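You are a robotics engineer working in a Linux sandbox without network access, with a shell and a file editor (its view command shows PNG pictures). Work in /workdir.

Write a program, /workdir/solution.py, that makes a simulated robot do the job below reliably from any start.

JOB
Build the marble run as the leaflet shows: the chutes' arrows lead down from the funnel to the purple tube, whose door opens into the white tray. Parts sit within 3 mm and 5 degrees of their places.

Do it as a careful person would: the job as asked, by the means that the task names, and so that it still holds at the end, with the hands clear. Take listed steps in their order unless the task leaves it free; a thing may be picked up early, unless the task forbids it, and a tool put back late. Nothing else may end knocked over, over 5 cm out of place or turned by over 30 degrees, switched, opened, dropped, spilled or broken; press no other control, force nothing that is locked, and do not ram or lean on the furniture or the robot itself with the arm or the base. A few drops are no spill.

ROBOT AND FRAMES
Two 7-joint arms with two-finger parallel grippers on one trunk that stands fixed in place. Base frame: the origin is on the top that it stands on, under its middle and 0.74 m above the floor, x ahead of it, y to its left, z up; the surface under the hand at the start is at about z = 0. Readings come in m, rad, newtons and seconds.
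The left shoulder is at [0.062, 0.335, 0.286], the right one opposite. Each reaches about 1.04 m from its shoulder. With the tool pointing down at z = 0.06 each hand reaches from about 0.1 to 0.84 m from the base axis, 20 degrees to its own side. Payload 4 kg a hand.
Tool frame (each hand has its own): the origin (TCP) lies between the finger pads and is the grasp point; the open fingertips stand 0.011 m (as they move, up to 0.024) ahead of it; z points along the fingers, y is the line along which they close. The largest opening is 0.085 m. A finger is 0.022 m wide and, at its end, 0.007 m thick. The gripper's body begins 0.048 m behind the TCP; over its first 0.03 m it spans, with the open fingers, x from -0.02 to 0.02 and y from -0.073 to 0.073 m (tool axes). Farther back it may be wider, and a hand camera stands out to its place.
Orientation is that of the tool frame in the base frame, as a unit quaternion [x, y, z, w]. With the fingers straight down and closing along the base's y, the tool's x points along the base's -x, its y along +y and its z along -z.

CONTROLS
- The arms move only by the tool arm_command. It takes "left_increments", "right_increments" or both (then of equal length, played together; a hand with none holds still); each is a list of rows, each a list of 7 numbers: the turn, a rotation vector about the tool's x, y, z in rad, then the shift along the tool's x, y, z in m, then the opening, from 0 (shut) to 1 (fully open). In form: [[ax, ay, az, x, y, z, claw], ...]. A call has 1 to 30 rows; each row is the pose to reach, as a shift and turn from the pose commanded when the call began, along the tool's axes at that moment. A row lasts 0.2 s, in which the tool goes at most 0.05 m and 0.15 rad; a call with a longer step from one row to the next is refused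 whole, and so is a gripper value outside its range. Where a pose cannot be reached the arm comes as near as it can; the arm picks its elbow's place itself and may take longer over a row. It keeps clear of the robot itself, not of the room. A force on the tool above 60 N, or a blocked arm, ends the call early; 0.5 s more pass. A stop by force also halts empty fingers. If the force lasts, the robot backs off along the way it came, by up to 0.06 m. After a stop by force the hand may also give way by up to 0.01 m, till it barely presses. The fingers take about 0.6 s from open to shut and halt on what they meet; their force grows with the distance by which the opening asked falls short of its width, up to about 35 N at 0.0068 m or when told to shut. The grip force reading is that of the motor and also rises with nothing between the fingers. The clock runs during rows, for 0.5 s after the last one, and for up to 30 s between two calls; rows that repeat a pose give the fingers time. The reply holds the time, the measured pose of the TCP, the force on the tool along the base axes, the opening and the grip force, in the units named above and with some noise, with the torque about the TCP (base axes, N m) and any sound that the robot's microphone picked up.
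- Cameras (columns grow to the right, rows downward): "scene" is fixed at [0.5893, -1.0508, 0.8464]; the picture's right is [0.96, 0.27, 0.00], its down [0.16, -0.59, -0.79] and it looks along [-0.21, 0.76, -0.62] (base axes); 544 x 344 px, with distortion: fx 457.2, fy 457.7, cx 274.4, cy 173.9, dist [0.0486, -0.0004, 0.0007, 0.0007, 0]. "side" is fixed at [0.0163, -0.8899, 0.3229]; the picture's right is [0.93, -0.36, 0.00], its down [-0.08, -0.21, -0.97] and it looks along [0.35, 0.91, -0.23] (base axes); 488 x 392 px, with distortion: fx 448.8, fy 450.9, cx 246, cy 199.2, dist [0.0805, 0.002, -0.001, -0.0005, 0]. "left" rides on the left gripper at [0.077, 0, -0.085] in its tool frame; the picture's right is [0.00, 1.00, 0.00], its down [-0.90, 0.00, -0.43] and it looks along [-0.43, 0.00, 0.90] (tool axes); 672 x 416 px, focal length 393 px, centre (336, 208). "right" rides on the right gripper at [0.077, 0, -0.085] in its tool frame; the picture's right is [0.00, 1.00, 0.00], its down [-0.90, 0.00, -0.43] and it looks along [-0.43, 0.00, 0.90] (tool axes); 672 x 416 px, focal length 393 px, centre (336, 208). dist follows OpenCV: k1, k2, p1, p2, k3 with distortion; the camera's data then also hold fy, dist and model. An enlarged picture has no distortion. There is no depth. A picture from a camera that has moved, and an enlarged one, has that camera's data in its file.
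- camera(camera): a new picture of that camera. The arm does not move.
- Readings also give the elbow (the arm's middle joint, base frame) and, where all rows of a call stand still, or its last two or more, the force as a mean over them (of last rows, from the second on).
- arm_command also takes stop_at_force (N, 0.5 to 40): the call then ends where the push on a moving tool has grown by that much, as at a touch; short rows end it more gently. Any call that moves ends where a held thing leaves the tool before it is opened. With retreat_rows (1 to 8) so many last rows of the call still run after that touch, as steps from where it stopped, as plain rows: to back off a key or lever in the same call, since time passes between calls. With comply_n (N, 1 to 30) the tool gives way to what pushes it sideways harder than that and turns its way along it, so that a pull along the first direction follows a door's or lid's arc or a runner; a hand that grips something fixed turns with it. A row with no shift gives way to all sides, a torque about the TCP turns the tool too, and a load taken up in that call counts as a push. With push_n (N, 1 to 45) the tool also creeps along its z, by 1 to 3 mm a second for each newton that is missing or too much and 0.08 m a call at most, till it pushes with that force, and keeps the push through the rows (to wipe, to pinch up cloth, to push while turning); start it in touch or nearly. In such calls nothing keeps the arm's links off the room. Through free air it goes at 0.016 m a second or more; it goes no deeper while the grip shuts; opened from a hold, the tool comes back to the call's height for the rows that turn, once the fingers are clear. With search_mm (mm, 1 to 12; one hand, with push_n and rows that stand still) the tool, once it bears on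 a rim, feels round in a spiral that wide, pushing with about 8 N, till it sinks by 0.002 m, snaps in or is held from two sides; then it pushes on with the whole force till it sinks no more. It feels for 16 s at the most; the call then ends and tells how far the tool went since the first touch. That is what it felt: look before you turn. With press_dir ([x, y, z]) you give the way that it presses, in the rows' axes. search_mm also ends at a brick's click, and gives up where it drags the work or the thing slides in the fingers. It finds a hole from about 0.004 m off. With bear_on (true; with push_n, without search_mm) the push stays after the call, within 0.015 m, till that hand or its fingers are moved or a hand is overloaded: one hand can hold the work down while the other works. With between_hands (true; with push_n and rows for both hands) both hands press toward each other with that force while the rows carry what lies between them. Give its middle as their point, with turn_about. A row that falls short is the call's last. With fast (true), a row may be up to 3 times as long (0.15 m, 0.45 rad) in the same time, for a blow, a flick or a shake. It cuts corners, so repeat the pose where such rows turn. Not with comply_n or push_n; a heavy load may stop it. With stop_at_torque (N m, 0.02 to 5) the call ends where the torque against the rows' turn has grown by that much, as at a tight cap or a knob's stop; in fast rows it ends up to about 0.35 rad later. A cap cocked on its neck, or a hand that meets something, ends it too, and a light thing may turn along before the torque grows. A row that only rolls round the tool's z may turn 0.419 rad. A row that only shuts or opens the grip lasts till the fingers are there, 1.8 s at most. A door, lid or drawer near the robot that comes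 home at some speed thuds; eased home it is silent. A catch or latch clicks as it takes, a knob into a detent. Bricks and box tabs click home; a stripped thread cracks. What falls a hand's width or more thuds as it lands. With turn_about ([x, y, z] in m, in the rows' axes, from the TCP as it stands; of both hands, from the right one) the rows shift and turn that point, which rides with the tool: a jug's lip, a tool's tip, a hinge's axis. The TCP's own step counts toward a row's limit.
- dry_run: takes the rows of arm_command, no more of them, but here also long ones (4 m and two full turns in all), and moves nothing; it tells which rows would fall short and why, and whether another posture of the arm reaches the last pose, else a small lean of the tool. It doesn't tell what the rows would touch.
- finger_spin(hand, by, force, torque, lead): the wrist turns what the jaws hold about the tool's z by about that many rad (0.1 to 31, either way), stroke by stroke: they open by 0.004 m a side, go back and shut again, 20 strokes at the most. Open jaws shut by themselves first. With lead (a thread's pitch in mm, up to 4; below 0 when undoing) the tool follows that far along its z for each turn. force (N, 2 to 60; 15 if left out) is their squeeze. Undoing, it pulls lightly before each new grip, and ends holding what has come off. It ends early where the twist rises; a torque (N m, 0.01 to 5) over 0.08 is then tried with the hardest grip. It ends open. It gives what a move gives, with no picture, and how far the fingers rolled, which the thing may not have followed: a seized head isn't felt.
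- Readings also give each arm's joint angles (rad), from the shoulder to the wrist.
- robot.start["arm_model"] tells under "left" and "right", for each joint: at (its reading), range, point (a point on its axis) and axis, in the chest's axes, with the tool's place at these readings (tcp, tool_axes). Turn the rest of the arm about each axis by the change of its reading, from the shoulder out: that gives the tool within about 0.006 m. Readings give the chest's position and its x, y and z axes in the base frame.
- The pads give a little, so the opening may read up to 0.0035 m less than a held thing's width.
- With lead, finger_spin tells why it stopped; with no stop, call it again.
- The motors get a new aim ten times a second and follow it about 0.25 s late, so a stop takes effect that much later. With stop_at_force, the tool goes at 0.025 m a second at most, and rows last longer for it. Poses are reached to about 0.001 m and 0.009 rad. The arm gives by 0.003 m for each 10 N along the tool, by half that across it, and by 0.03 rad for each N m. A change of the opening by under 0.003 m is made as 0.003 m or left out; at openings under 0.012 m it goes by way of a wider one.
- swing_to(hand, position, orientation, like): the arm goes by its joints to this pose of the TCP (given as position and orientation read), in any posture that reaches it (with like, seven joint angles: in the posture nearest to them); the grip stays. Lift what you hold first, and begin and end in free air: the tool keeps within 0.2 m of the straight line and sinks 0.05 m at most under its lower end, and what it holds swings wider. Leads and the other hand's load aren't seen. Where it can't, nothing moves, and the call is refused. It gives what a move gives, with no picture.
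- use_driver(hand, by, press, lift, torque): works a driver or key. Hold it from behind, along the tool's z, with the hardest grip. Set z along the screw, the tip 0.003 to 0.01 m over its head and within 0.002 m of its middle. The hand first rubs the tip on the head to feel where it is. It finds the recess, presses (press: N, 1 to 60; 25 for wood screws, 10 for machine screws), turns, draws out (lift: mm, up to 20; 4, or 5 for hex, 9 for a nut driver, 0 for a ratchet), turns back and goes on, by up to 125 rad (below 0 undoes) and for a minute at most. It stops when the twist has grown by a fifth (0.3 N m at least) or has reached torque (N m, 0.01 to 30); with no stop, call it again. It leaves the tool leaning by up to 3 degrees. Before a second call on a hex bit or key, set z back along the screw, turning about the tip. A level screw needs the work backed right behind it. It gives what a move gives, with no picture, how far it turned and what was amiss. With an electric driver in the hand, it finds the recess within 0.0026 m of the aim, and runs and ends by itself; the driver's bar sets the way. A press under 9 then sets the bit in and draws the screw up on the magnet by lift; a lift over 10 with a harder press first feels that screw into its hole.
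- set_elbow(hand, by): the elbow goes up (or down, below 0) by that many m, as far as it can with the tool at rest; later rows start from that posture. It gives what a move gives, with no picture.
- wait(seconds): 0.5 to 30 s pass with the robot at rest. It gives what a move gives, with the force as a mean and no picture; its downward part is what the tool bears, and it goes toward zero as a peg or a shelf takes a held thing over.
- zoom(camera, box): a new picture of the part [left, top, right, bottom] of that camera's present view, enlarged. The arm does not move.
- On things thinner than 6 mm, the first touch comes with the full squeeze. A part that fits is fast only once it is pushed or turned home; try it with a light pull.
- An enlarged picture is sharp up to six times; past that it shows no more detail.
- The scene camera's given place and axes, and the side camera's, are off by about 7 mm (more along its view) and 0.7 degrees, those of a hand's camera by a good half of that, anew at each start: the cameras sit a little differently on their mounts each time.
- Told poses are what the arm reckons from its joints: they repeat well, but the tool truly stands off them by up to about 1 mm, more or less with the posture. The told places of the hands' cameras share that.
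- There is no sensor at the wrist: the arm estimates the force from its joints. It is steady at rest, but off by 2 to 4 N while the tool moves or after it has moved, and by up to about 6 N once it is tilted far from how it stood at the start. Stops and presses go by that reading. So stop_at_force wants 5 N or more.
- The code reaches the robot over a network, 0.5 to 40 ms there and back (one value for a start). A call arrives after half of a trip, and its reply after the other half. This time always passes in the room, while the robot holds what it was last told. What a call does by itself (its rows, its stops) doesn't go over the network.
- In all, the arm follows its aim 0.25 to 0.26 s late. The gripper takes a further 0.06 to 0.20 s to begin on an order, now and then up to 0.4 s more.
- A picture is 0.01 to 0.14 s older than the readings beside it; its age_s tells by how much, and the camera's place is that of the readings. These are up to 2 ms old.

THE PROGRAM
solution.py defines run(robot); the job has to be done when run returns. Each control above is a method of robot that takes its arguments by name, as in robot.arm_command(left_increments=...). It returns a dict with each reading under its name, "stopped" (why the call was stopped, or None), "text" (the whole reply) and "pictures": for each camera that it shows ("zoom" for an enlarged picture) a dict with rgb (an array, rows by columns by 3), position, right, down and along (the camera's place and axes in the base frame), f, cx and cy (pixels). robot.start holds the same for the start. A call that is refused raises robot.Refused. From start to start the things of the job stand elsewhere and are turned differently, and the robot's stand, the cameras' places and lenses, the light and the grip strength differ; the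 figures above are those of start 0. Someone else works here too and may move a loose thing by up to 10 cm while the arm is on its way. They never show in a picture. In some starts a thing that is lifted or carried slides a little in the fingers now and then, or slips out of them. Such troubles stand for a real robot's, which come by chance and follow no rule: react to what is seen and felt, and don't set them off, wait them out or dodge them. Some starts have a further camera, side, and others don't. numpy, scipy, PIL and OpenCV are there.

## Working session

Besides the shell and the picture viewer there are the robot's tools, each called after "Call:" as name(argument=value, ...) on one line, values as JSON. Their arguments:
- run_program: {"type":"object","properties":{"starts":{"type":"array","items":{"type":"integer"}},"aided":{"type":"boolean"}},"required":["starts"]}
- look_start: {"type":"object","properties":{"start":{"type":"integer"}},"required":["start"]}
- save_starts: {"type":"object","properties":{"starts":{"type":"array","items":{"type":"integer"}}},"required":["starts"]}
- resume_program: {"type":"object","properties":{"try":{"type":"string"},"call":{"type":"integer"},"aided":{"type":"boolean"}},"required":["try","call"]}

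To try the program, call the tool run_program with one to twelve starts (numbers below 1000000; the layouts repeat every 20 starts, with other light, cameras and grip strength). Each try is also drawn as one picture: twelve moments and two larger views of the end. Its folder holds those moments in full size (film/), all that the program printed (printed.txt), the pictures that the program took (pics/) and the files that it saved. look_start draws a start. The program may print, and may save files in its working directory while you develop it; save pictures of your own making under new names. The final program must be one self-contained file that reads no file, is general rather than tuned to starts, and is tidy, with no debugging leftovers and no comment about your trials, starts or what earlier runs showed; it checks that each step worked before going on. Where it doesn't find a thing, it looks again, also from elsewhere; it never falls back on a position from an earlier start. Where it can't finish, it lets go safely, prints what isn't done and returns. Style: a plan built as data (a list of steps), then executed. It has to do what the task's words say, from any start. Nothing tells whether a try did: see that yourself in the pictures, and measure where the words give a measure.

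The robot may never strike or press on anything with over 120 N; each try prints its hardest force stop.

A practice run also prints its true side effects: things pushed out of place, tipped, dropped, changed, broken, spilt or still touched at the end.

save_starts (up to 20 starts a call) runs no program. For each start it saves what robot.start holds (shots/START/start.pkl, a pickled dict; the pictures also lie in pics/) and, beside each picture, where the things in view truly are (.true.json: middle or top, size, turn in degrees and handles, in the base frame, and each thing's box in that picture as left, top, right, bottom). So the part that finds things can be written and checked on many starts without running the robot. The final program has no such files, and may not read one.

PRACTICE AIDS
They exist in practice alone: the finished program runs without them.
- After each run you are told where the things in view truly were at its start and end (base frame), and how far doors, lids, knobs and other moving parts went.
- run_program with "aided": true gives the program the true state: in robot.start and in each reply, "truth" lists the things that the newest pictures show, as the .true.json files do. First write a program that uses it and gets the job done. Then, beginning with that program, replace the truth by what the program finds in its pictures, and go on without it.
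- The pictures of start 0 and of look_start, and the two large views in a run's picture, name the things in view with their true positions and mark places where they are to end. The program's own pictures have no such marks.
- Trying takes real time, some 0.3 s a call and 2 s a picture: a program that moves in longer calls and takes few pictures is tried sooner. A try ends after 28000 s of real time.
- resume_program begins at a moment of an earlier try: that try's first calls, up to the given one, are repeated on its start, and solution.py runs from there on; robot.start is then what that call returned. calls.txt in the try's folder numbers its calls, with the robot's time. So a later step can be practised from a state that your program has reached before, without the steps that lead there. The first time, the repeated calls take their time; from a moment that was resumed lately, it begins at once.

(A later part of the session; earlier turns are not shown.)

Call:
run_program(starts=[0,1,2,3,4,5,6,7,8,9], aided=true)

```text
start 0: the program ran to its end; ended at 103 s after 48 calls; force stops 0; side effects: none; picture: runs/006_start0/film.png
truly, at the start (base frame, m): marble run base middle [0.354, -0.013, 0.015], turned -96.0 degrees; purple exit tube middle [0.337, -0.223, 0.022], turned 144.0 degrees; yellow tube middle [0.283, -0.387, 0.022], turned 30.0 degrees; yellow tube middle [0.247, -0.245, 0.022], turned 3.0 degrees; yellow tube middle [0.292, -0.314, 0.022], turned 137.0 degrees; yellow tube middle [0.183, -0.36, 0.022], turned -132.0 degrees; yellow tube middle [0.429, -0.398, 0.022], turned -126.0 degrees; green chute middle [0.365, 0.195, 0.022], turned -77.0 degrees; blue chute middle [0.136, 0.105, 0.022], turned -79.0 degrees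; orange chute middle [0.443, 0.214, 0.022], turned 88.0 degrees; red chute middle [0.124, -0.13, 0.022], turned -45.0 degrees; teal funnel middle [0.508, -0.338, 0.019], turned -16.0 degrees; pink turret roof middle [0.401, -0.284, 0.019], turned 21.0 degrees; pink turret roof middle [0.438, -0.223, 0.019], turned -100.0 degrees; marble run leaflet middle [0.654, -0.004, 0.133], turned -93.0 degrees; jupiter ball middle [0.421, -0.475, 0.052], turned -170.0 degrees
truly, at the end (base frame, m): marble run base middle [0.354, -0.013, 0.015], turned -96.0 degrees; purple exit tube middle [0.337, -0.223, 0.022], turned 144.0 degrees; yellow tube middle [0.283, -0.387, 0.022], turned 30.0 degrees; yellow tube middle [0.247, -0.245, 0.022], turned 3.0 degrees; yellow tube middle [0.292, -0.314, 0.022], turned 137.0 degrees; yellow tube middle [0.183, -0.36, 0.022], turned -132.0 degrees; yellow tube middle [0.429, -0.398, 0.022], turned -126.0 degrees; green chute middle [0.365, 0.195, 0.022], turned -77.0 degrees; blue chute middle [0.136, 0.105, 0.022], turned -79.0 degrees; orange chute middle [0.443, 0.214, 0.022], turned 88.0 degrees; red chute middle [0.124, -0.13, 0.022], turned -45.0 degrees; teal funnel middle [0.508, -0.338, 0.019], turned -16.0 degrees; pink turret roof middle [0.401, -0.284, 0.019], turned 21.0 degrees; pink turret roof middle [0.438, -0.223, 0.019], turned -100.0 degrees; jupiter ball middle [0.421, -0.475, 0.052], turned -170.0 degrees; blue marble middle [0.608, -0.28, 0.017], turned 90.0 degrees
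  0.1306] err [ 0.5 -0.2  0.2] rerr [-0.002   0.002  -0.0007] f [ 0.2 -0.2  0.2] t 47.1 None [ 0.82  0.58  0.    1.67 -0.    0.89 -0.81] [0.808, 0.581, -0.005, 1.667, 0.0, 0.894, -0.805]
left swing [ 0.3923 -0.0237  0.1306] err [-0.3  0.  -0. ] rerr [-0.0014 -0.0014  0.0007] f [ 0.   1.4 -0.3] t 53.4 None [ 0.82  0.6   0.    1.63  0.    0.91 -2.41] [0.829, 0.597, 0.024, 1.639, -0.017, 0.904, -2.393]
left swing [0.44 0.26 0.4 ] err [ 0.3 -0.3  0.3] rerr [-0.0044  0.0036  0.0036] f [-1.1 -0.1 -1. ] t 61.4 None [ 0.22  0.03  0.    1.55  0.04  1.37 -0.22] [0.209, 0.03, 0.0, 1.55, 0.038, 1.368, -0.216]
right swing [ 0.42 -0.04  0.4 ] err [-0.4  0.7 -0.1] rerr [-0.0003 -0.001   0.002 ] f [ 0.6 -0.1  0.5] t 64.1 None [ 0.82  0.19  0.    1.39  0.22  1.36 -0.85] [0.852, 0.192, 0.038, 1.388, 0.213, 1.356, -0.838]
right swing [ 0.34 -0.15  0.36] err [-0.1  0.   0. ] rerr [0.0021 0.     0.0019] f [-0.2 -0.2  0.2] t 65.9 None [ 0.52  0.11  0.    1.57 -0.05  1.54 -0.52] [0.527, 0.112, 0.007, 1.574, -0.052, 1.545, -0.513]
right swing [ 0.3926 -0.0103  0.1306] err [-0.1 -0.4 -0.2] rerr [ 0.0015  0.0014 -0.0001] f [0.2 0.6 1.6] t 72.0 None [ 0.77  0.55  0.    1.72 -0.    0.87 -2.41] [0.784, 0.553, 0.035, 1.723, -0.026, 0.866, -2.381]
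right swing [ 0.3854 -0.0167  0.1306] err [ 0.3 -0.2  0.3] rerr [-0.002   0.002   0.0003] f [ 0.1 -0.2  0.8] t 78.3 None [ 0.77  0.54  0.    1.75 -0.    0.85 -0.81] [0.749, 0.539, -0.019, 1.749, 0.014, 0.857, -0.819]
right swing [0.4342 0.0226 0.2661] err [ 0.  -0.  -0.3] rerr [ 0.0022  0.0052 -0.0022] f [ 1.4 -1.   0.7] t 82.4 None [0.76 0.52 0.   1.29 0.   1.33 0.  ] [0.73, 0.522, -0.037, 1.292, 0.014, 1.33, -0.01]
right swing [ 0.392  -0.0237  0.1306] err [-0.4 -0.1 -0.1] rerr [-0.0028  0.     -0.0019] f [ 0.5 -1.2  0.4] t 86.5 None [ 0.75  0.54  0.    1.75 -0.    0.85  0.81] [0.754, 0.538, 0.012, 1.752, -0.007, 0.853, 0.815]
right swing [ 0.3988 -0.0169  0.1306] err [-0.4 -0.5 -0. ] rerr [ 0.     -0.002   0.0018] f [ 1.  -0.5  3. ] t 92.8 None [ 0.75  0.55  0.    1.72 -0.    0.87  2.41] [0.754, 0.553, 0.016, 1.723, -0.01, 0.864, 2.423]
right swing [0.4458 0.027  0.3609] err [-0.3 -0.8  0.6] rerr [ 0.     -0.0017  0.    ] f [ 0.6 -0.4  1.8] t 95.7 None [0.91 0.34 0.   1.33 0.29 1.26 2.18] [0.894, 0.339, -0.016, 1.328, 0.293, 1.264, 2.176]
right swing [ 0.44 -0.26  0.4 ] err [ 0.4 -0.2  0.2] rerr [0.     0.0036 0.    ] f [0.  1.5 3.3] t 103.3 None [ 0.22  0.03  0.    1.55  0.04  1.37 -0.22] [0.323, 0.028, 0.115, 1.552, 0.037, 1.368, -0.211]

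start 1: the program ran to its end; ended at 102 s after 48 calls; force stops 0; side effects: none; picture: runs/006_start1/film.png
truly, at the start (base frame, m): marble run base middle [0.387, -0.061, 0.015], turned -85.0 degrees; purple exit tube middle [0.264, -0.388, 0.022], turned 153.0 degrees; yellow tube middle [0.202, -0.241, 0.022], turned -6.0 degrees; yellow tube middle [0.374, -0.346, 0.022], turned -41.0 degrees; yellow tube middle [0.293, -0.289, 0.022], turned 161.0 degrees; yellow tube middle [0.335, -0.192, 0.022], turned -75.0 degrees; yellow tube middle [0.437, -0.271, 0.022], turned 157.0 degrees; green chute middle [0.192, -0.019, 0.022], turned 82.0 degrees; blue chute middle [0.152, 0.147, 0.022], turned -103.0 degrees; orange chute middle [0.442, 0.199, 0.022], turned 71.0 degrees; red chute middle [0.306, 0.186, 0.022], turned 60.0 degrees; teal funnel middle [0.144, -0.157, 0.019], turned -21.0 degrees; pink turret roof middle [0.516, -0.445, 0.019], turned -163.0 degrees; pink turret roof middle [0.416, -0.205, 0.019], turned -114.0 degrees; marble run leaflet middle [0.658, -0.049, 0.133], turned -93.0 degrees; jupiter ball middle [0.421, -0.525, 0.052], turned -170.0 degrees
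truly, at the end (base frame, m): marble run base middle [0.387, -0.061, 0.015], turned -85.0 degrees; purple exit tube middle [0.264, -0.388, 0.022], turned 153.0 degrees; yellow tube middle [0.202, -0.241, 0.022], turned -6.0 degrees; yellow tube middle [0.374, -0.346, 0.022], turned -41.0 degrees; yellow tube middle [0.293, -0.289, 0.022], turned 161.0 degrees; yellow tube middle [0.335, -0.192, 0.022], turned -75.0 degrees; yellow tube middle [0.437, -0.271, 0.022], turned 157.0 degrees; green chute middle [0.192, -0.019, 0.022], turned 82.0 degrees; blue chute middle [0.152, 0.147, 0.022], turned -103.0 degrees; orange chute middle [0.442, 0.199, 0.022], turned 71.0 degrees; red chute middle [0.306, 0.186, 0.022], turned 60.0 degrees; teal funnel middle [0.144, -0.157, 0.019], turned -21.0 degrees; pink turret roof middle [0.516, -0.445, 0.019], turned -163.0 degrees; pink turret roof middle [0.416, -0.205, 0.019], turned -114.0 degrees; jupiter ball middle [0.421, -0.525, 0.052], turned -170.0 degrees; blue marble middle [0.608, -0.33, 0.017], turned 90.0 degrees
1 -0.4] rerr [ 0.002  -0.      0.0052] f [ 1.6 -0.5  0.9] t 45.7 None [ 0.82  0.68  0.    1.47  0.    0.99 -0.81] [0.819, 0.682, -0.007, 1.47, 0.007, 0.99, -0.815]
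left swing [ 0.4253 -0.0644  0.1306] err [ 0.1  0.4 -0.3] rerr [ 0.0014 -0.0014  0.0016] f [ 1.  -0.1  0. ] t 52.0 None [ 0.82  0.7   0.    1.43  0.    1.01 -2.41] [0.836, 0.7, 0.026, 1.431, -0.017, 1.009, -2.395]
left swing [0.44 0.26 0.4 ] err [ 0.   0.3 -0.1] rerr [-0.0006 -0.0023  0.006 ] f [ 0.3 -0.9 -1.6] t 59.9 None [ 0.22  0.03  0.    1.55  0.04  1.37 -0.22] [0.195, 0.026, -0.017, 1.555, 0.044, 1.361, -0.222]
right swing [ 0.42 -0.04  0.4 ] err [-0.4  0.4  0.3] rerr [ 0.0003 -0.001  -0.002 ] f [-1.4 -0.6 -1.8] t 62.5 None [ 0.82  0.19  0.    1.39  0.22  1.36 -0.85] [0.785, 0.195, -0.047, 1.386, 0.234, 1.361, -0.859]
right swing [ 0.34 -0.15  0.36] err [-0.4 -0.7  0.1] rerr [ 0.006   0.002  -0.0003] f [-2.   1.1  0. ] t 64.1 None [ 0.52  0.11  0.    1.57 -0.05  1.54 -0.52] [0.539, 0.108, 0.026, 1.578, -0.056, 1.541, -0.51]
right swing [ 0.4264 -0.0511  0.1306] err [-0.3  0.5  0.4] rerr [ 0.0013 -0.0015 -0.0013] f [-1.5  0.1 -0.5] t 70.3 None [ 0.65  0.55  0.    1.72 -0.    0.87 -2.41] [0.665, 0.55, 0.023, 1.726, -0.016, 0.862, -2.396]
right swing [ 0.4186 -0.0566  0.1306] err [-0.3 -0.3 -0.4] rerr [ 0.004  -0.0003  0.0031] f [-1.4  0.2  0.7] t 76.6 None [ 0.65  0.54  0.    1.76 -0.    0.85 -0.81] [0.644, 0.534, -0.003, 1.761, -0.002, 0.845, -0.803]
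right swing [ 0.4715 -0.0231  0.2661] err [-0.  -0.1  0. ] rerr [ 0.0019  0.0006 -0.0042] f [-1.  -0.2 -0.6] t 80.7 None [ 0.64  0.52  0.    1.3   0.    1.33 -0.  ] [0.618, 0.517, -0.031, 1.299, 0.014, 1.325, -0.012]
right swing [ 0.4243 -0.0643  0.1306] err [ 0.2  0.1 -0.1] rerr [-0.0013  0.0015 -0.0044] f [-1.   0.8  0.8] t 84.7 None [ 0.63  0.54  0.    1.76 -0.    0.85  0.81] [0.613, 0.538, -0.019, 1.754, 0.014, 0.852, 0.798]
right swing [ 0.4319 -0.0583  0.1306] err [ 0.3 -0.3  0.1] rerr [-0.0022 -0.0039 -0.0012] f [-2.5  0.6  1.2] t 91.0 None [ 0.63  0.55  0.    1.72 -0.    0.87  2.41] [0.586, 0.555, -0.065, 1.723, 0.051, 0.864, 2.367]
right swing [ 0.4788 -0.021   0.3609] err [-0.1 -0.1  0.8] rerr [0.0039 0.0023 0.0007] f [-2.1  0.9 -1.6] t 93.7 None [0.78 0.31 0.   1.38 0.26 1.22 2.3 ] [0.749, 0.307, -0.035, 1.372, 0.265, 1.22, 2.3]
right swing [ 0.44 -0.26  0.4 ] err [-0.5 -0.7 -0.3] rerr [0.     0.0017 0.    ] f [-1.3  0.6  0.2] t 101.7 None [ 0.22  0.03  0.    1.55  0.04  1.37 -0.22] [0.321, 0.024, 0.113, 1.557, 0.038, 1.367, -0.211]

start 2: the program ran to its end; ended at 102 s after 48 calls; force stops 0; side effects: none; picture: runs/006_start2/film.png
truly, at the start (base frame, m): marble run base middle [0.374, -0.129, 0.015], turned -88.0 degrees; purple exit tube middle [0.443, -0.328, 0.022], turned -3.0 degrees; yellow tube middle [0.222, -0.289, 0.022], turned -27.0 degrees; yellow tube middle [0.201, -0.09, 0.022], turned 87.0 degrees; yellow tube middle [0.55, -0.354, 0.022], turned 57.0 degrees; yellow tube middle [0.145, -0.179, 0.022], turned -44.0 degrees; yellow tube middle [0.41, -0.411, 0.022], turned 44.0 degrees; green chute middle [0.403, 0.131, 0.022], turned -90.0 degrees; blue chute middle [0.133, 0.149, 0.022], turned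 -10.0 degrees; orange chute middle [0.507, 0.08, 0.022], turned 97.0 degrees; red chute middle [0.171, -0.019, 0.022], turned 10.0 degrees; teal funnel middle [0.329, -0.442, 0.019], turned 10.0 degrees; pink turret roof middle [0.502, -0.258, 0.019], turned 123.0 degrees; pink turret roof middle [0.339, -0.304, 0.019], turned -159.0 degrees; marble run leaflet middle [0.676, -0.056, 0.133], turned -90.0 degrees; jupiter ball middle [0.421, -0.575, 0.052], turned -170.0 degrees
truly, at the end (base frame, m): marble run base middle [0.374, -0.129, 0.015], turned -88.0 degrees; purple exit tube middle [0.443, -0.328, 0.022], turned -3.0 degrees; yellow tube middle [0.222, -0.289, 0.022], turned -27.0 degrees; yellow tube middle [0.201, -0.09, 0.022], turned 87.0 degrees; yellow tube middle [0.55, -0.354, 0.022], turned 57.0 degrees; yellow tube middle [0.145, -0.179, 0.022], turned -44.0 degrees; yellow tube middle [0.41, -0.411, 0.022], turned 44.0 degrees; green chute middle [0.403, 0.131, 0.022], turned -90.0 degrees; blue chute middle [0.133, 0.149, 0.022], turned -10.0 degrees; orange chute middle [0.507, 0.08, 0.022], turned 97.0 degrees; red chute middle [0.171, -0.019, 0.022], turned 10.0 degrees; teal funnel middle [0.329, -0.442, 0.019], turned 10.0 degrees; pink turret roof middle [0.502, -0.258, 0.019], turned 123.0 degrees; pink turret roof middle [0.339, -0.304, 0.019], turned -159.0 degrees; blue marble middle [0.608, -0.38, 0.017], turned 90.0 degrees; marble run leaflet middle [0.676, -0.056, 0.133], turned -90.0 degrees
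306] err [ 0.3 -0.1 -0.3] rerr [-0.004   0.0002  0.0006] f [-0.4 -0.4  0.2] t 46.0 None [ 0.92  0.78  0.    1.28  0.    1.09 -0.81] [0.92, 0.775, 0.0, 1.279, -0.003, 1.084, -0.801]
left swing [ 0.4117 -0.1343  0.1306] err [ 0.2  0.  -0.1] rerr [-0.0014  0.0015  0.0021] f [-1.3  0.6  0.7] t 52.2 None [ 0.92  0.8   0.    1.23  0.    1.11 -2.41] [0.939, 0.796, 0.037, 1.237, -0.031, 1.108, -2.386]
left swing [0.44 0.26 0.4 ] err [ 0.6 -0.1 -0.2] rerr [-0.0044  0.0036  0.0036] f [-2.4  1.  -1. ] t 60.2 None [ 0.22  0.03  0.    1.55  0.04  1.37 -0.22] [0.23, 0.03, 0.023, 1.55, 0.037, 1.367, -0.215]
right swing [ 0.42 -0.04  0.4 ] err [ 0.   0.5 -0.5] rerr [-0.0029 -0.001   0.0056] f [-2.   0.6  0.5] t 62.8 None [ 0.82  0.19  0.    1.39  0.22  1.36 -0.85] [0.843, 0.192, 0.026, 1.389, 0.218, 1.354, -0.838]
right swing [ 0.34 -0.15  0.36] err [ 0.  -0.3 -0.1] rerr [ 0.004  -0.002  -0.0002] f [-2.9  2.2 -1.5] t 64.5 None [ 0.52  0.11  0.    1.57 -0.05  1.54 -0.52] [0.527, 0.108, 0.01, 1.58, -0.052, 1.538, -0.513]
right swing [ 0.4143 -0.1213  0.1306] err [-0.1 -0.4  0.3] rerr [-0.0024  0.0032  0.0041] f [-2.5  0.  -0.7] t 70.5 None [ 0.53  0.46  0.    1.89 -0.    0.79 -2.41] [0.553, 0.464, 0.033, 1.887, -0.019, 0.794, -2.384]
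right swing [ 0.4059 -0.1258  0.1306] err [ 0.1 -0.1  0.1] rerr [-0.0023 -0.0017 -0.0043] f [-1.  -0.8  0. ] t 76.8 None [ 0.53  0.45  0.    1.92  0.    0.77 -0.81] [0.527, 0.449, -0.005, 1.92, 0.007, 0.773, -0.822]
right swing [ 0.4624 -0.0989  0.2661] err [ 0.9 -0.   0.1] rerr [ 0.0005 -0.0019  0.0007] f [-1.3  2.3 -1.6] t 80.9 None [0.52 0.4  0.   1.48 0.   1.26 0.  ] [0.496, 0.405, -0.033, 1.48, 0.014, 1.255, -0.009]
right swing [ 0.4107 -0.1342  0.1306] err [ 0.  -0.4  0.1] rerr [-0.0012  0.0016  0.0029] f [-1.   0.9  0.7] t 85.0 None [0.51 0.45 0.   1.92 0.   0.77 0.81] [0.48, 0.45, -0.035, 1.918, 0.023, 0.777, 0.798]
right swing [ 0.4188 -0.1291  0.1306] err [ 0.2  0.1 -0.2] rerr [-0.0002 -0.002  -0.0041] f [-1.  -0.5 -0.9] t 91.3 None [ 0.51  0.46  0.    1.89 -0.    0.79  2.41] [0.49, 0.464, -0.026, 1.89, 0.017, 0.785, 2.391]
right swing [ 0.4658 -0.089   0.3609] err [ 0.  -0.2  0.4] rerr [-0.0003 -0.004   0.002 ] f [-1.3 -0.8  0. ] t 94.1 None [0.68 0.18 0.   1.55 0.24 1.15 2.4 ] [0.646, 0.175, -0.035, 1.55, 0.248, 1.147, 2.391]
right swing [ 0.44 -0.26  0.4 ] err [ 0.   0.3 -0.6] rerr [-0.002   0.0017 -0.0002] f [ 1.2  1.6 -0.5] t 102.3 None [ 0.22  0.03  0.    1.55  0.04  1.37 -0.22] [0.41, 0.024, 0.202, 1.557, 0.038, 1.367, -0.213]

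start 3: the program ran to its end; ended at 104 s after 48 calls; force stops 0; side effects: none; picture: runs/006_start3/film.png
truly, at the start (base frame, m): marble run base middle [0.403, 0.073, 0.015], turned -85.0 degrees; purple exit tube middle [0.414, -0.21, 0.022], turned 9.0 degrees; yellow tube middle [0.53, -0.104, 0.022], turned 79.0 degrees; yellow tube middle [0.252, -0.185, 0.022], turned -93.0 degrees; yellow tube middle [0.393, -0.271, 0.022], turned -94.0 degrees; yellow tube middle [0.311, -0.188, 0.022], turned -13.0 degrees; yellow tube middle [0.304, -0.105, 0.022], turned -158.0 degrees; green chute middle [0.402, 0.35, 0.022], turned 80.0 degrees; blue chute middle [0.182, 0.104, 0.022], turned -86.0 degrees; orange chute middle [0.498, 0.301, 0.022], turned 102.0 degrees; red chute middle [0.201, 0.286, 0.022], turned -96.0 degrees; teal funnel middle [0.126, -0.219, 0.019], turned -4.0 degrees; pink turret roof middle [0.383, -0.114, 0.019], turned 88.0 degrees; pink turret roof middle [0.542, -0.274, 0.019], turned -95.0 degrees; jupiter ball middle [0.421, -0.375, 0.052], turned -170.0 degrees; red marble middle [0.608, -0.24, 0.017], turned 90.0 degrees
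truly, at the end (base frame, m): marble run base middle [0.403, 0.073, 0.015], turned -85.0 degrees; purple exit tube middle [0.414, -0.21, 0.022], turned 9.0 degrees; yellow tube middle [0.53, -0.104, 0.022], turned 79.0 degrees; yellow tube middle [0.252, -0.185, 0.022], turned -93.0 degrees; yellow tube middle [0.393, -0.271, 0.022], turned -94.0 degrees; yellow tube middle [0.311, -0.188, 0.022], turned -13.0 degrees; yellow tube middle [0.304, -0.105, 0.022], turned -158.0 degrees; green chute middle [0.402, 0.35, 0.022], turned 80.0 degrees; blue chute middle [0.182, 0.104, 0.022], turned -86.0 degrees; orange chute middle [0.498, 0.301, 0.022], turned 102.0 degrees; red chute middle [0.201, 0.286, 0.022], turned -96.0 degrees; teal funnel middle [0.126, -0.219, 0.019], turned -4.0 degrees; pink turret roof middle [0.383, -0.114, 0.019], turned 88.0 degrees; pink turret roof middle [0.542, -0.274, 0.019], turned -95.0 degrees; jupiter ball middle [0.421, -0.375, 0.052], turned -170.0 degrees; venus ball middle [0.423, -0.437, 0.038], turned 110.0 degrees
46 0.0749 0.1306] err [ 0.2 -0.3 -0.3] rerr [ 0.0062 -0.0014 -0.0004] f [ 3.8 -2.  -0.1] t 48.4 None [ 0.6   0.54  0.    1.75  0.    0.85 -0.81] [0.602, 0.543, 0.007, 1.745, 0.002, 0.857, -0.812]
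left swing [0.4428 0.0698 0.1306] err [-0.2  0.2 -0.2] rerr [ 0.0016 -0.0012 -0.0039] f [ 2.5 -0.7 -0.8] t 54.7 None [ 0.6   0.56  0.    1.71  0.    0.87 -2.41] [0.613, 0.557, 0.026, 1.716, -0.016, 0.869, -2.389]
left swing [0.44 0.26 0.4 ] err [0.3 0.3 0.3] rerr [-0.0022  0.0017  0.0018] f [ 3.6 -0.6 -0.1] t 62.7 None [ 0.22  0.03  0.    1.55  0.04  1.37 -0.22] [0.204, 0.03, -0.005, 1.55, 0.04, 1.367, -0.215]
right swing [ 0.42 -0.04  0.4 ] err [-0.2  0.  -0.4] rerr [-0.0059 -0.001  -0.0009] f [-0.3  1.1 -1.3] t 65.5 None [ 0.82  0.19  0.    1.39  0.22  1.36 -0.85] [0.808, 0.195, -0.019, 1.384, 0.232, 1.363, -0.853]
right swing [ 0.34 -0.15  0.36] err [-0.2 -0.9 -0.1] rerr [ 0.0061 -0.002   0.0017] f [0.2 1.9 0.2] t 67.2 None [ 0.52  0.11  0.    1.57 -0.05  1.54 -0.52] [0.564, 0.106, 0.052, 1.581, -0.058, 1.538, -0.506]
right swing [0.4413 0.083  0.1306] err [ 0.6 -0.  -0.5] rerr [0.     0.     0.0006] f [ 0.   0.4 -0.5] t 73.2 None [ 0.83  0.75  0.    1.33 -0.    1.06 -2.41] [0.846, 0.752, 0.044, 1.326, -0.033, 1.063, -2.381]
right swing [0.4345 0.0762 0.1306] err [0.3 0.2 0.5] rerr [-0.002   0.004   0.0027] f [-1.  -0.5  0.3] t 79.5 None [ 0.83  0.73  0.    1.37 -0.    1.04 -0.81] [0.81, 0.735, -0.023, 1.361, 0.017, 1.049, -0.817]
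right swing [0.4807 0.1185 0.2661] err [ 0.4 -0.3 -0.1] rerr [ 0.0008 -0.0018  0.0017] f [-1.   1.6  0.1] t 83.6 None [ 0.82  0.8   0.    0.79  0.    1.56 -0.  ] [0.805, 0.794, -0.026, 0.792, 0.019, 1.552, -0.003]
right swing [0.4415 0.0696 0.1306] err [-0.2 -0.3  0.1] rerr [-0.0028 -0.0001 -0.0013] f [ 0.   0.  -0.9] t 87.6 None [ 0.81  0.73  0.    1.37 -0.    1.04  0.81] [0.789, 0.733, -0.031, 1.368, 0.026, 1.042, 0.791]
right swing [0.4479 0.0768 0.1306] err [ 0.  -0.1 -0.2] rerr [ 0.0039  0.0022 -0.0017] f [-1.9  1.2  0.8] t 93.9 None [ 0.81  0.75  0.    1.33 -0.    1.06  2.41] [0.775, 0.754, -0.056, 1.326, 0.04, 1.061, 2.381]
right swing [0.4948 0.113  0.3609] err [0.2 0.1 0.1] rerr [ 0.0043 -0.0017 -0.0013] f [ 0.2  1.4 -0.3] t 96.6 None [0.93 0.6  0.   0.91 0.28 1.42 2.2 ] [0.942, 0.597, 0.03, 0.916, 0.264, 1.414, 2.206]
right swing [ 0.44 -0.26  0.4 ] err [ 0.3 -0.1  0.1] rerr [-0.0024 -0.0003  0.0038] f [-0.4  1.3 -0.9] t 104.3 None [ 0.22  0.03  0.    1.55  0.04  1.37 -0.22] [0.339, 0.024, 0.131, 1.557, 0.04, 1.365, -0.209]

start 4: the program ran to its end; ended at 102 s after 48 calls; force stops 0; side effects: none; picture: runs/006_start4/film.png
truly, at the start (base frame, m): marble run base middle [0.258, -0.02, 0.015], turned -90.0 degrees; purple exit tube middle [0.112, 0.018, 0.022], turned 175.0 degrees; yellow tube middle [0.11, 0.088, 0.022], turned 145.0 degrees; yellow tube middle [0.175, -0.251, 0.022], turned -89.0 degrees; yellow tube middle [0.236, -0.365, 0.022], turned -10.0 degrees; yellow tube middle [0.089, -0.055, 0.022], turned 143.0 degrees; yellow tube middle [0.242, -0.212, 0.022], turned 119.0 degrees; green chute middle [0.294, 0.215, 0.022], turned -94.0 degrees; blue chute middle [0.049, 0.159, 0.022], turned -177.0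 degrees; orange chute middle [0.389, 0.226, 0.022], turned -82.0 degrees; red chute middle [0.216, 0.198, 0.022], turned 84.0 degrees; teal funnel middle [0.39, -0.385, 0.019], turned -40.0 degrees; pink turret roof middle [0.069, -0.164, 0.019], turned 40.0 degrees; pink turret roof middle [0.402, 0.062, 0.019], turned -79.0 degrees; jupiter ball middle [0.321, -0.475, 0.052], turned -170.0 degrees; venus ball middle [0.323, -0.537, 0.038], turned 110.0 degrees
truly, at the end (base frame, m): marble run base middle [0.258, -0.02, 0.015], turned -90.0 degrees; purple exit tube middle [0.112, 0.018, 0.022], turned 175.0 degrees; yellow tube middle [0.11, 0.088, 0.022], turned 145.0 degrees; yellow tube middle [0.175, -0.251, 0.022], turned -89.0 degrees; yellow tube middle [0.236, -0.365, 0.022], turned -10.0 degrees; yellow tube middle [0.089, -0.055, 0.022], turned 143.0 degrees; yellow tube middle [0.242, -0.212, 0.022], turned 119.0 degrees; green chute middle [0.294, 0.215, 0.022], turned -94.0 degrees; blue chute middle [0.049, 0.159, 0.022], turned -177.0 degrees; orange chute middle [0.389, 0.226, 0.022], turned -82.0 degrees; red chute middle [0.216, 0.198, 0.022], turned 84.0 degrees; teal funnel middle [0.39, -0.385, 0.019], turned -40.0 degrees; pink turret roof middle [0.069, -0.164, 0.019], turned 40.0 degrees; pink turret roof middle [0.402, 0.062, 0.019], turned -79.0 degrees; blue marble middle [0.508, -0.28, 0.017], turned 90.0 degrees; green marble middle [0.508, -0.31, 0.017], turned 90.0 degrees
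7 -0.0188  0.1306] err [0.1 0.  0.2] rerr [0.0004 0.004  0.0026] f [0.4 2.9 0.7] t 46.2 None [ 0.99  0.48  0.    1.87  0.    0.8  -0.81] [0.983, 0.476, 0.0, 1.868, -0.003, 0.799, -0.806]
left swing [ 0.2953 -0.0266  0.1306] err [ 0.2  0.3 -0.3] rerr [-0.0015 -0.0013 -0.0024] f [0.6 0.1 0.6] t 52.5 None [ 0.99  0.49  0.    1.84 -0.    0.81 -2.41] [1.004, 0.492, 0.026, 1.84, -0.014, 0.808, -2.393]
left swing [0.44 0.26 0.4 ] err [-0.5  0.5  0.8] rerr [-0.0026 -0.0043  0.0058] f [0.5 2.  0.4] t 60.5 None [ 0.22  0.03  0.    1.55  0.04  1.37 -0.22] [0.243, 0.023, 0.031, 1.557, 0.042, 1.363, -0.222]
right swing [ 0.42 -0.04  0.4 ] err [-0.6  0.2 -0.5] rerr [ 0.0014 -0.001   0.0043] f [ 0.3 -0.1  0.2] t 63.1 None [ 0.82  0.19  0.    1.39  0.22  1.36 -0.85] [0.782, 0.194, -0.049, 1.389, 0.234, 1.356, -0.852]
right swing [ 0.34 -0.15  0.36] err [ 0.  -0.8  0.7] rerr [ 0.0019 -0.002  -0.0021] f [-0.5  1.  -0.4] t 64.8 None [ 0.52  0.11  0.    1.57 -0.05  1.54 -0.52] [0.541, 0.106, 0.024, 1.576, -0.052, 1.541, -0.515]
right swing [ 0.2957 -0.0133  0.1306] err [ 0.3 -0.4 -0.3] rerr [0.     0.     0.0017] f [ 0.  -0.8  0.3] t 70.9 None [ 0.93  0.44  0.    1.94 -0.    0.76 -2.41] [0.949, 0.435, 0.031, 1.944, -0.019, 0.761, -2.388]
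right swing [ 0.2897 -0.0208  0.1306] err [ 0.2 -0.  -0.4] rerr [-0.0021  0.0019 -0.0013] f [-1.4 -0.2 -1. ] t 77.2 None [ 0.93  0.42  0.    1.97  0.    0.75 -0.81] [0.922, 0.421, -0.009, 1.97, 0.005, 0.754, -0.815]
right swing [0.3314 0.026  0.2661] err [-0.1  0.1  0.1] rerr [ 0.0009 -0.0018  0.0025] f [-0.5 -0.2 -0.5] t 81.3 None [ 0.92  0.37  0.    1.54 -0.    1.24  0.  ] [0.888, 0.367, -0.042, 1.539, 0.017, 1.236, -0.012]
right swing [ 0.2973 -0.0266  0.1306] err [-0.5  0.1 -0.3] rerr [-0.0002  0.0028  0.0014] f [-0.8 -0.1  0.5] t 85.4 None [0.91 0.42 0.   1.97 0.   0.75 0.81] [0.871, 0.422, -0.044, 1.97, 0.026, 0.75, 0.791]
right swing [ 0.3029 -0.0188  0.1306] err [-0.1 -0.6 -0.2] rerr [ 0.0038  0.0023 -0.0016] f [ 0.3 -1.   0. ] t 91.7 None [ 0.91  0.44  0.    1.94 -0.    0.76  2.41] [0.848, 0.438, -0.073, 1.944, 0.04, 0.761, 2.375]
right swing [0.3498 0.02   0.3609] err [0.3 0.2 0.9] rerr [ 0.0003  0.0003 -0.002 ] f [-0.5  0.7 -0.3] t 94.9 None [1.09 0.2  0.   1.52 0.32 1.27 1.98] [1.059, 0.202, -0.031, 1.513, 0.332, 1.274, 1.976]
right swing [ 0.44 -0.26  0.4 ] err [0.3 0.  0.4] rerr [-0.0016  0.0017 -0.0042] f [-0.5  0.3  0. ] t 102.0 None [ 0.22  0.03  0.    1.55  0.04  1.37 -0.22] [0.38, 0.024, 0.171, 1.555, 0.042, 1.368, -0.218]

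start 5: the program ran to its end; ended at 95 s after 48 calls; force stops 0; side effects: none; picture: runs/006_start5/film.png
truly, at the start (base frame, m): marble run base middle [0.286, 0.147, 0.015], turned -92.0 degrees; purple exit tube middle [0.252, -0.162, 0.022], turned 22.0 degrees; yellow tube middle [0.211, 0.292, 0.022], turned -44.0 degrees; yellow tube middle [0.117, 0.009, 0.022], turned 76.0 degrees; yellow tube middle [0.309, 0.019, 0.022], turned -175.0 degrees; yellow tube middle [0.204, -0.086, 0.022], turned 38.0 degrees; yellow tube middle [0.47, -0.198, 0.022], turned -107.0 degrees; green chute middle [0.312, 0.387, 0.022], turned -102.0 degrees; blue chute middle [0.168, 0.41, 0.022], turned -105.0 degrees; orange chute middle [0.393, 0.36, 0.022], turned 100.0 degrees; red chute middle [0.094, 0.133, 0.022], turned -89.0 degrees; teal funnel middle [0.095, -0.22, 0.019], turned -144.0 degrees; pink turret roof middle [0.377, -0.058, 0.019], turned 148.0 degrees; pink turret roof middle [0.247, -0.012, 0.019], turned -148.0 degrees; blue marble middle [0.558, -0.13, 0.017], turned 90.0 degrees; green marble middle [0.558, -0.16, 0.017], turned 90.0 degrees
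truly, at the end (base frame, m): marble run base middle [0.286, 0.147, 0.015], turned -92.0 degrees; purple exit tube middle [0.252, -0.162, 0.022], turned 22.0 degrees; yellow tube middle [0.211, 0.292, 0.022], turned -44.0 degrees; yellow tube middle [0.117, 0.009, 0.022], turned 76.0 degrees; yellow tube middle [0.309, 0.019, 0.022], turned -175.0 degrees; yellow tube middle [0.204, -0.086, 0.022], turned 38.0 degrees; yellow tube middle [0.47, -0.198, 0.022], turned -107.0 degrees; green chute middle [0.312, 0.387, 0.022], turned -102.0 degrees; blue chute middle [0.168, 0.41, 0.022], turned -105.0 degrees; orange chute middle [0.393, 0.36, 0.022], turned 100.0 degrees; red chute middle [0.094, 0.133, 0.022], turned -89.0 degrees; teal funnel middle [0.095, -0.22, 0.019], turned -144.0 degrees; pink turret roof middle [0.377, -0.058, 0.019], turned 148.0 degrees; pink turret roof middle [0.247, -0.012, 0.019], turned -148.0 degrees; marble run leaflet middle [0.594, 0.198, 0.133], turned -87.0 degrees
0.0029] f [0.6 0.  0.7] t 42.6 None [0.61 0.22 0.   1.75 0.   1.18 0.  ] [0.606, 0.215, 0.0, 1.754, 0.0, 1.173, 0.007]
left swing [0.3177 0.1444 0.1306] err [-0.4  0.3 -0. ] rerr [-0.0042  0.0016  0.0014] f [0.  0.1 2.1] t 46.7 None [ 0.62  0.3   0.    2.18  0.    0.66 -0.82] [0.62, 0.298, 0.003, 2.182, -0.009, 0.661, -0.803]
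left swing [0.3258 0.1391 0.1306] err [-0.1  0.6 -0.7] rerr [-0.0028 -0.0003 -0.0005] f [-1.2 -0.5  1.1] t 53.0 None [ 0.62  0.32  0.    2.15  0.    0.67 -2.41] [0.642, 0.316, 0.031, 2.155, -0.016, 0.67, -2.389]
left swing [0.44 0.26 0.4 ] err [ 0.1 -0.3  0.1] rerr [-0.004   0.0017 -0.0004] f [0.4 1.2 1.4] t 61.0 None [ 0.22  0.03  0.    1.55  0.04  1.37 -0.22] [0.206, 0.03, -0.003, 1.55, 0.038, 1.368, -0.213]
right swing [ 0.42 -0.04  0.4 ] err [-0.2  0.2 -0.4] rerr [-0.0023  0.0029  0.0017] f [ 1.  -2.5 -0.4] t 63.6 None [ 0.82  0.19  0.    1.39  0.22  1.36 -0.85] [0.812, 0.195, -0.01, 1.384, 0.223, 1.363, -0.843]
right swing [ 0.34 -0.15  0.36] err [ 0.2 -0.6  0.2] rerr [-0.0019 -0.004   0.0021] f [ 0.3 -0.1 -0.1] t 65.2 None [ 0.52  0.11  0.    1.57 -0.05  1.54 -0.52] [0.576, 0.108, 0.059, 1.578, -0.052, 1.541, -0.511]
right swing [0.3228 0.1522 0.1306] err [ 0.5  0.2 -0.5] rerr [-0.0016  0.0012  0.001 ] f [ 0.5 -1.1  1.4] t 71.3 None [ 1.07  0.72  0.    1.38 -0.    1.03 -2.41] [1.089, 0.726, 0.035, 1.379, -0.026, 1.038, -2.384]
right swing [0.3178 0.1439 0.1306] err [0.4 0.3 0.1] rerr [-0.0022  0.0017 -0.003 ] f [-0.1  0.6 -0.5] t 77.7 None [ 1.07  0.7   0.    1.42 -0.    1.01 -0.81] [1.058, 0.709, -0.021, 1.417, 0.017, 1.019, -0.824]
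right swing [0.3524 0.1962 0.2661] err [ 0.2  0.1 -0.5] rerr [ 0.0017  0.001  -0.0003] f [-0.6 -0.2 -1.2] t 81.7 None [1.06 0.75 0.   0.87 0.   1.52 0.  ] [1.044, 0.754, -0.044, 0.874, 0.03, 1.511, -0.014]
right swing [0.3262 0.1392 0.1306] err [-0.1 -0.2 -0.1] rerr [-0.0012 -0.0016 -0.0046] f [0.7 1.3 0.7] t 85.8 None [1.05 0.7  0.   1.42 0.   1.01 0.81] [1.047, 0.705, -0.012, 1.422, 0.012, 1.014, 0.796]
right swing [0.3307 0.1478 0.1306] err [0.  0.1 0.4] rerr [ 0.002   0.0003 -0.0026] f [-0.8 -0.8 -1.1] t 92.2 None [ 1.06  0.72  0.    1.38 -0.    1.03  2.41] [1.061, 0.723, 0.016, 1.386, -0.014, 1.031, 2.417]
right swing [0.3778 0.187  0.3609] err [-0.5  0.2  0.2] rerr [-0.0013  0.0003 -0.0043] f [-0.2 -0.4 -1.8] t 95.3 None [1.18 0.62 0.   0.87 0.32 1.51 1.96] [1.204, 0.623, 0.054, 0.869, 0.29, 1.511, 1.979]
REFUSED it found no way there; nothing moved [ 0.22  0.03  0.    1.55  0.04  1.37 -0.22]

start 6: the program ran to its end; ended at 101 s after 48 calls; force stops 0; side effects: none; picture: runs/006_start6/film.png
truly, at the start (base frame, m): marble run base middle [0.26, 0.2, 0.015], turned 93.0 degrees; purple exit tube middle [0.537, -0.092, 0.022], turned 168.0 degrees; yellow tube middle [0.356, 0.057, 0.022], turned -149.0 degrees; yellow tube middle [0.286, -0.027, 0.022], turned -170.0 degrees; yellow tube middle [0.447, 0.01, 0.022], turned -43.0 degrees; yellow tube middle [0.091, -0.056, 0.022], turned 117.0 degrees; yellow tube middle [0.5, 0.09, 0.022], turned 180.0 degrees; green chute middle [0.399, 0.382, 0.022], turned -90.0 degrees; blue chute middle [0.136, 0.471, 0.022], turned 148.0 degrees; orange chute middle [0.495, 0.36, 0.022], turned 77.0 degrees; red chute middle [0.285, 0.388, 0.022], turned 77.0 degrees; teal funnel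 middle [0.264, -0.125, 0.019], turned -1.0 degrees; pink turret roof middle [0.183, 0.022, 0.019], turned 124.0 degrees; pink turret roof middle [0.386, -0.111, 0.019], turned 152.0 degrees; marble run leaflet middle [0.666, 0.272, 0.133], turned -95.0 degrees; jupiter ball middle [0.421, -0.275, 0.052], turned -170.0 degrees
truly, at the end (base frame, m): marble run base middle [0.26, 0.2, 0.015], turned 93.0 degrees; purple exit tube middle [0.537, -0.092, 0.022], turned 168.0 degrees; yellow tube middle [0.356, 0.057, 0.022], turned -149.0 degrees; yellow tube middle [0.286, -0.027, 0.022], turned -170.0 degrees; yellow tube middle [0.447, 0.01, 0.022], turned -43.0 degrees; yellow tube middle [0.091, -0.056, 0.022], turned 117.0 degrees; yellow tube middle [0.5, 0.09, 0.022], turned 180.0 degrees; green chute middle [0.399, 0.382, 0.022], turned -90.0 degrees; blue chute middle [0.136, 0.471, 0.022], turned 148.0 degrees; orange chute middle [0.495, 0.36, 0.022], turned 77.0 degrees; red chute middle [0.285, 0.388, 0.022], turned 77.0 degrees; teal funnel middle [0.264, -0.125, 0.019], turned -1.0 degrees; pink turret roof middle [0.183, 0.022, 0.019], turned 124.0 degrees; pink turret roof middle [0.386, -0.111, 0.019], turned 152.0 degrees; jupiter ball middle [0.421, -0.275, 0.052], turned -170.0 degrees; venus ball middle [0.423, -0.337, 0.038], turned 110.0 degrees
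0.     0.0012] f [ 0.2  0.7 -0.6] t 41.6 None [ 0.68 -0.05  0.    2.04  0.    1.14  0.  ] [0.696, -0.047, 0.016, 2.046, 0.002, 1.143, 0.002]
left swing [0.2151 0.1972 0.1306] err [-0.4  0.1 -0.1] rerr [0.     0.     0.0027] f [ 1.1 -0.4 -0.7] t 45.8 None [ 0.71  0.08  0.    2.49  0.    0.57 -0.82] [0.705, 0.084, 0.003, 2.491, 0.0, 0.569, -0.82]
left swing [0.2227 0.1914 0.1306] err [0.1 0.1 0.1] rerr [ 0.0002 -0.0028 -0.0045] f [-0.5  0.4 -1. ] t 52.1 None [ 0.71  0.1   0.    2.47  0.    0.57 -2.42] [0.74, 0.101, 0.04, 2.468, -0.003, 0.572, -2.407]
left swing [0.44 0.26 0.4 ] err [0.3 0.4 0.1] rerr [-0.0006 -0.0003  0.006 ] f [-0.4 -1.4 -1. ] t 60.3 None [ 0.22  0.03  0.    1.55  0.04  1.37 -0.22] [0.356, 0.023, 0.15, 1.557, 0.037, 1.365, -0.216]
right swing [ 0.42 -0.04  0.4 ] err [-0.2  0.4  0.4] rerr [-0.0017  0.0049 -0.0023] f [0.3 0.4 0. ] t 62.9 None [ 0.82  0.19  0.    1.39  0.22  1.36 -0.85] [0.815, 0.199, -0.007, 1.379, 0.222, 1.367, -0.846]
right swing [ 0.34 -0.15  0.36] err [-0.1  0.1 -0.1] rerr [ 0.002   0.002  -0.0001] f [1.9 0.5 2.3] t 64.6 None [ 0.52  0.11  0.    1.57 -0.05  1.54 -0.52] [0.574, 0.11, 0.063, 1.576, -0.059, 1.543, -0.508]
right swing [0.2188 0.204  0.1306] err [ 0.3 -0.7 -0.2] rerr [0.    0.    0.002] f [ 2.1  0.5 -0.6] t 70.7 None [ 1.28  0.74  0.    1.35  0.    1.05 -2.41] [1.297, 0.74, 0.031, 1.351, -0.024, 1.052, -2.384]
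right swing [0.2158 0.1949 0.1306] err [ 0.  -0.  -0.4] rerr [0.     0.     0.0009] f [-0.3  1.2  0.8] t 77.1 None [ 1.28  0.72  0.    1.39 -0.    1.03 -0.81] [1.269, 0.723, -0.021, 1.391, 0.016, 1.028, -0.817]
right swing [0.2386 0.2533 0.2661] err [-0.   0.   0.1] rerr [ 0.0028 -0.0004 -0.0038] f [0.8 0.6 1.1] t 81.2 None [1.27 0.78 0.   0.82 0.   1.54 0.  ] [1.264, 0.777, -0.023, 0.829, 0.016, 1.532, -0.01]
right swing [0.2249 0.1921 0.1306] err [ 0.2 -0.2  0.1] rerr [-0.002  -0.0034 -0.0053] f [1.1 2.8 0.1] t 85.3 None [ 1.26  0.72  0.    1.39 -0.    1.03  0.81] [1.267, 0.723, 0.005, 1.388, -0.002, 1.033, 0.806]
right swing [0.2275 0.2014 0.1306] err [-0.2  0.  -0.1] rerr [0.0019 0.0005 0.0021] f [1.9 0.7 1.2] t 91.7 None [ 1.27  0.74  0.    1.35 -0.    1.05  2.41] [1.251, 0.742, -0.023, 1.349, 0.017, 1.049, 2.4]
REFUSED it found no way there; nothing moved [1.26 0.77 0.   0.61 0.33 1.65 1.93]
right swing [ 0.44 -0.26  0.4 ] err [-0.4  0.4  0.5] rerr [-0.0022 -0.0023  0.0018] f [ 1.2  2.3 -0.5] t 101.1 None [ 0.22  0.03  0.    1.55  0.04  1.37 -0.22] [0.351, 0.021, 0.14, 1.559, 0.042, 1.363, -0.215]

start 7: the program ran to its end; ended at 103 s after 48 calls; force stops 0; side effects: none; picture: runs/006_start7/film.png
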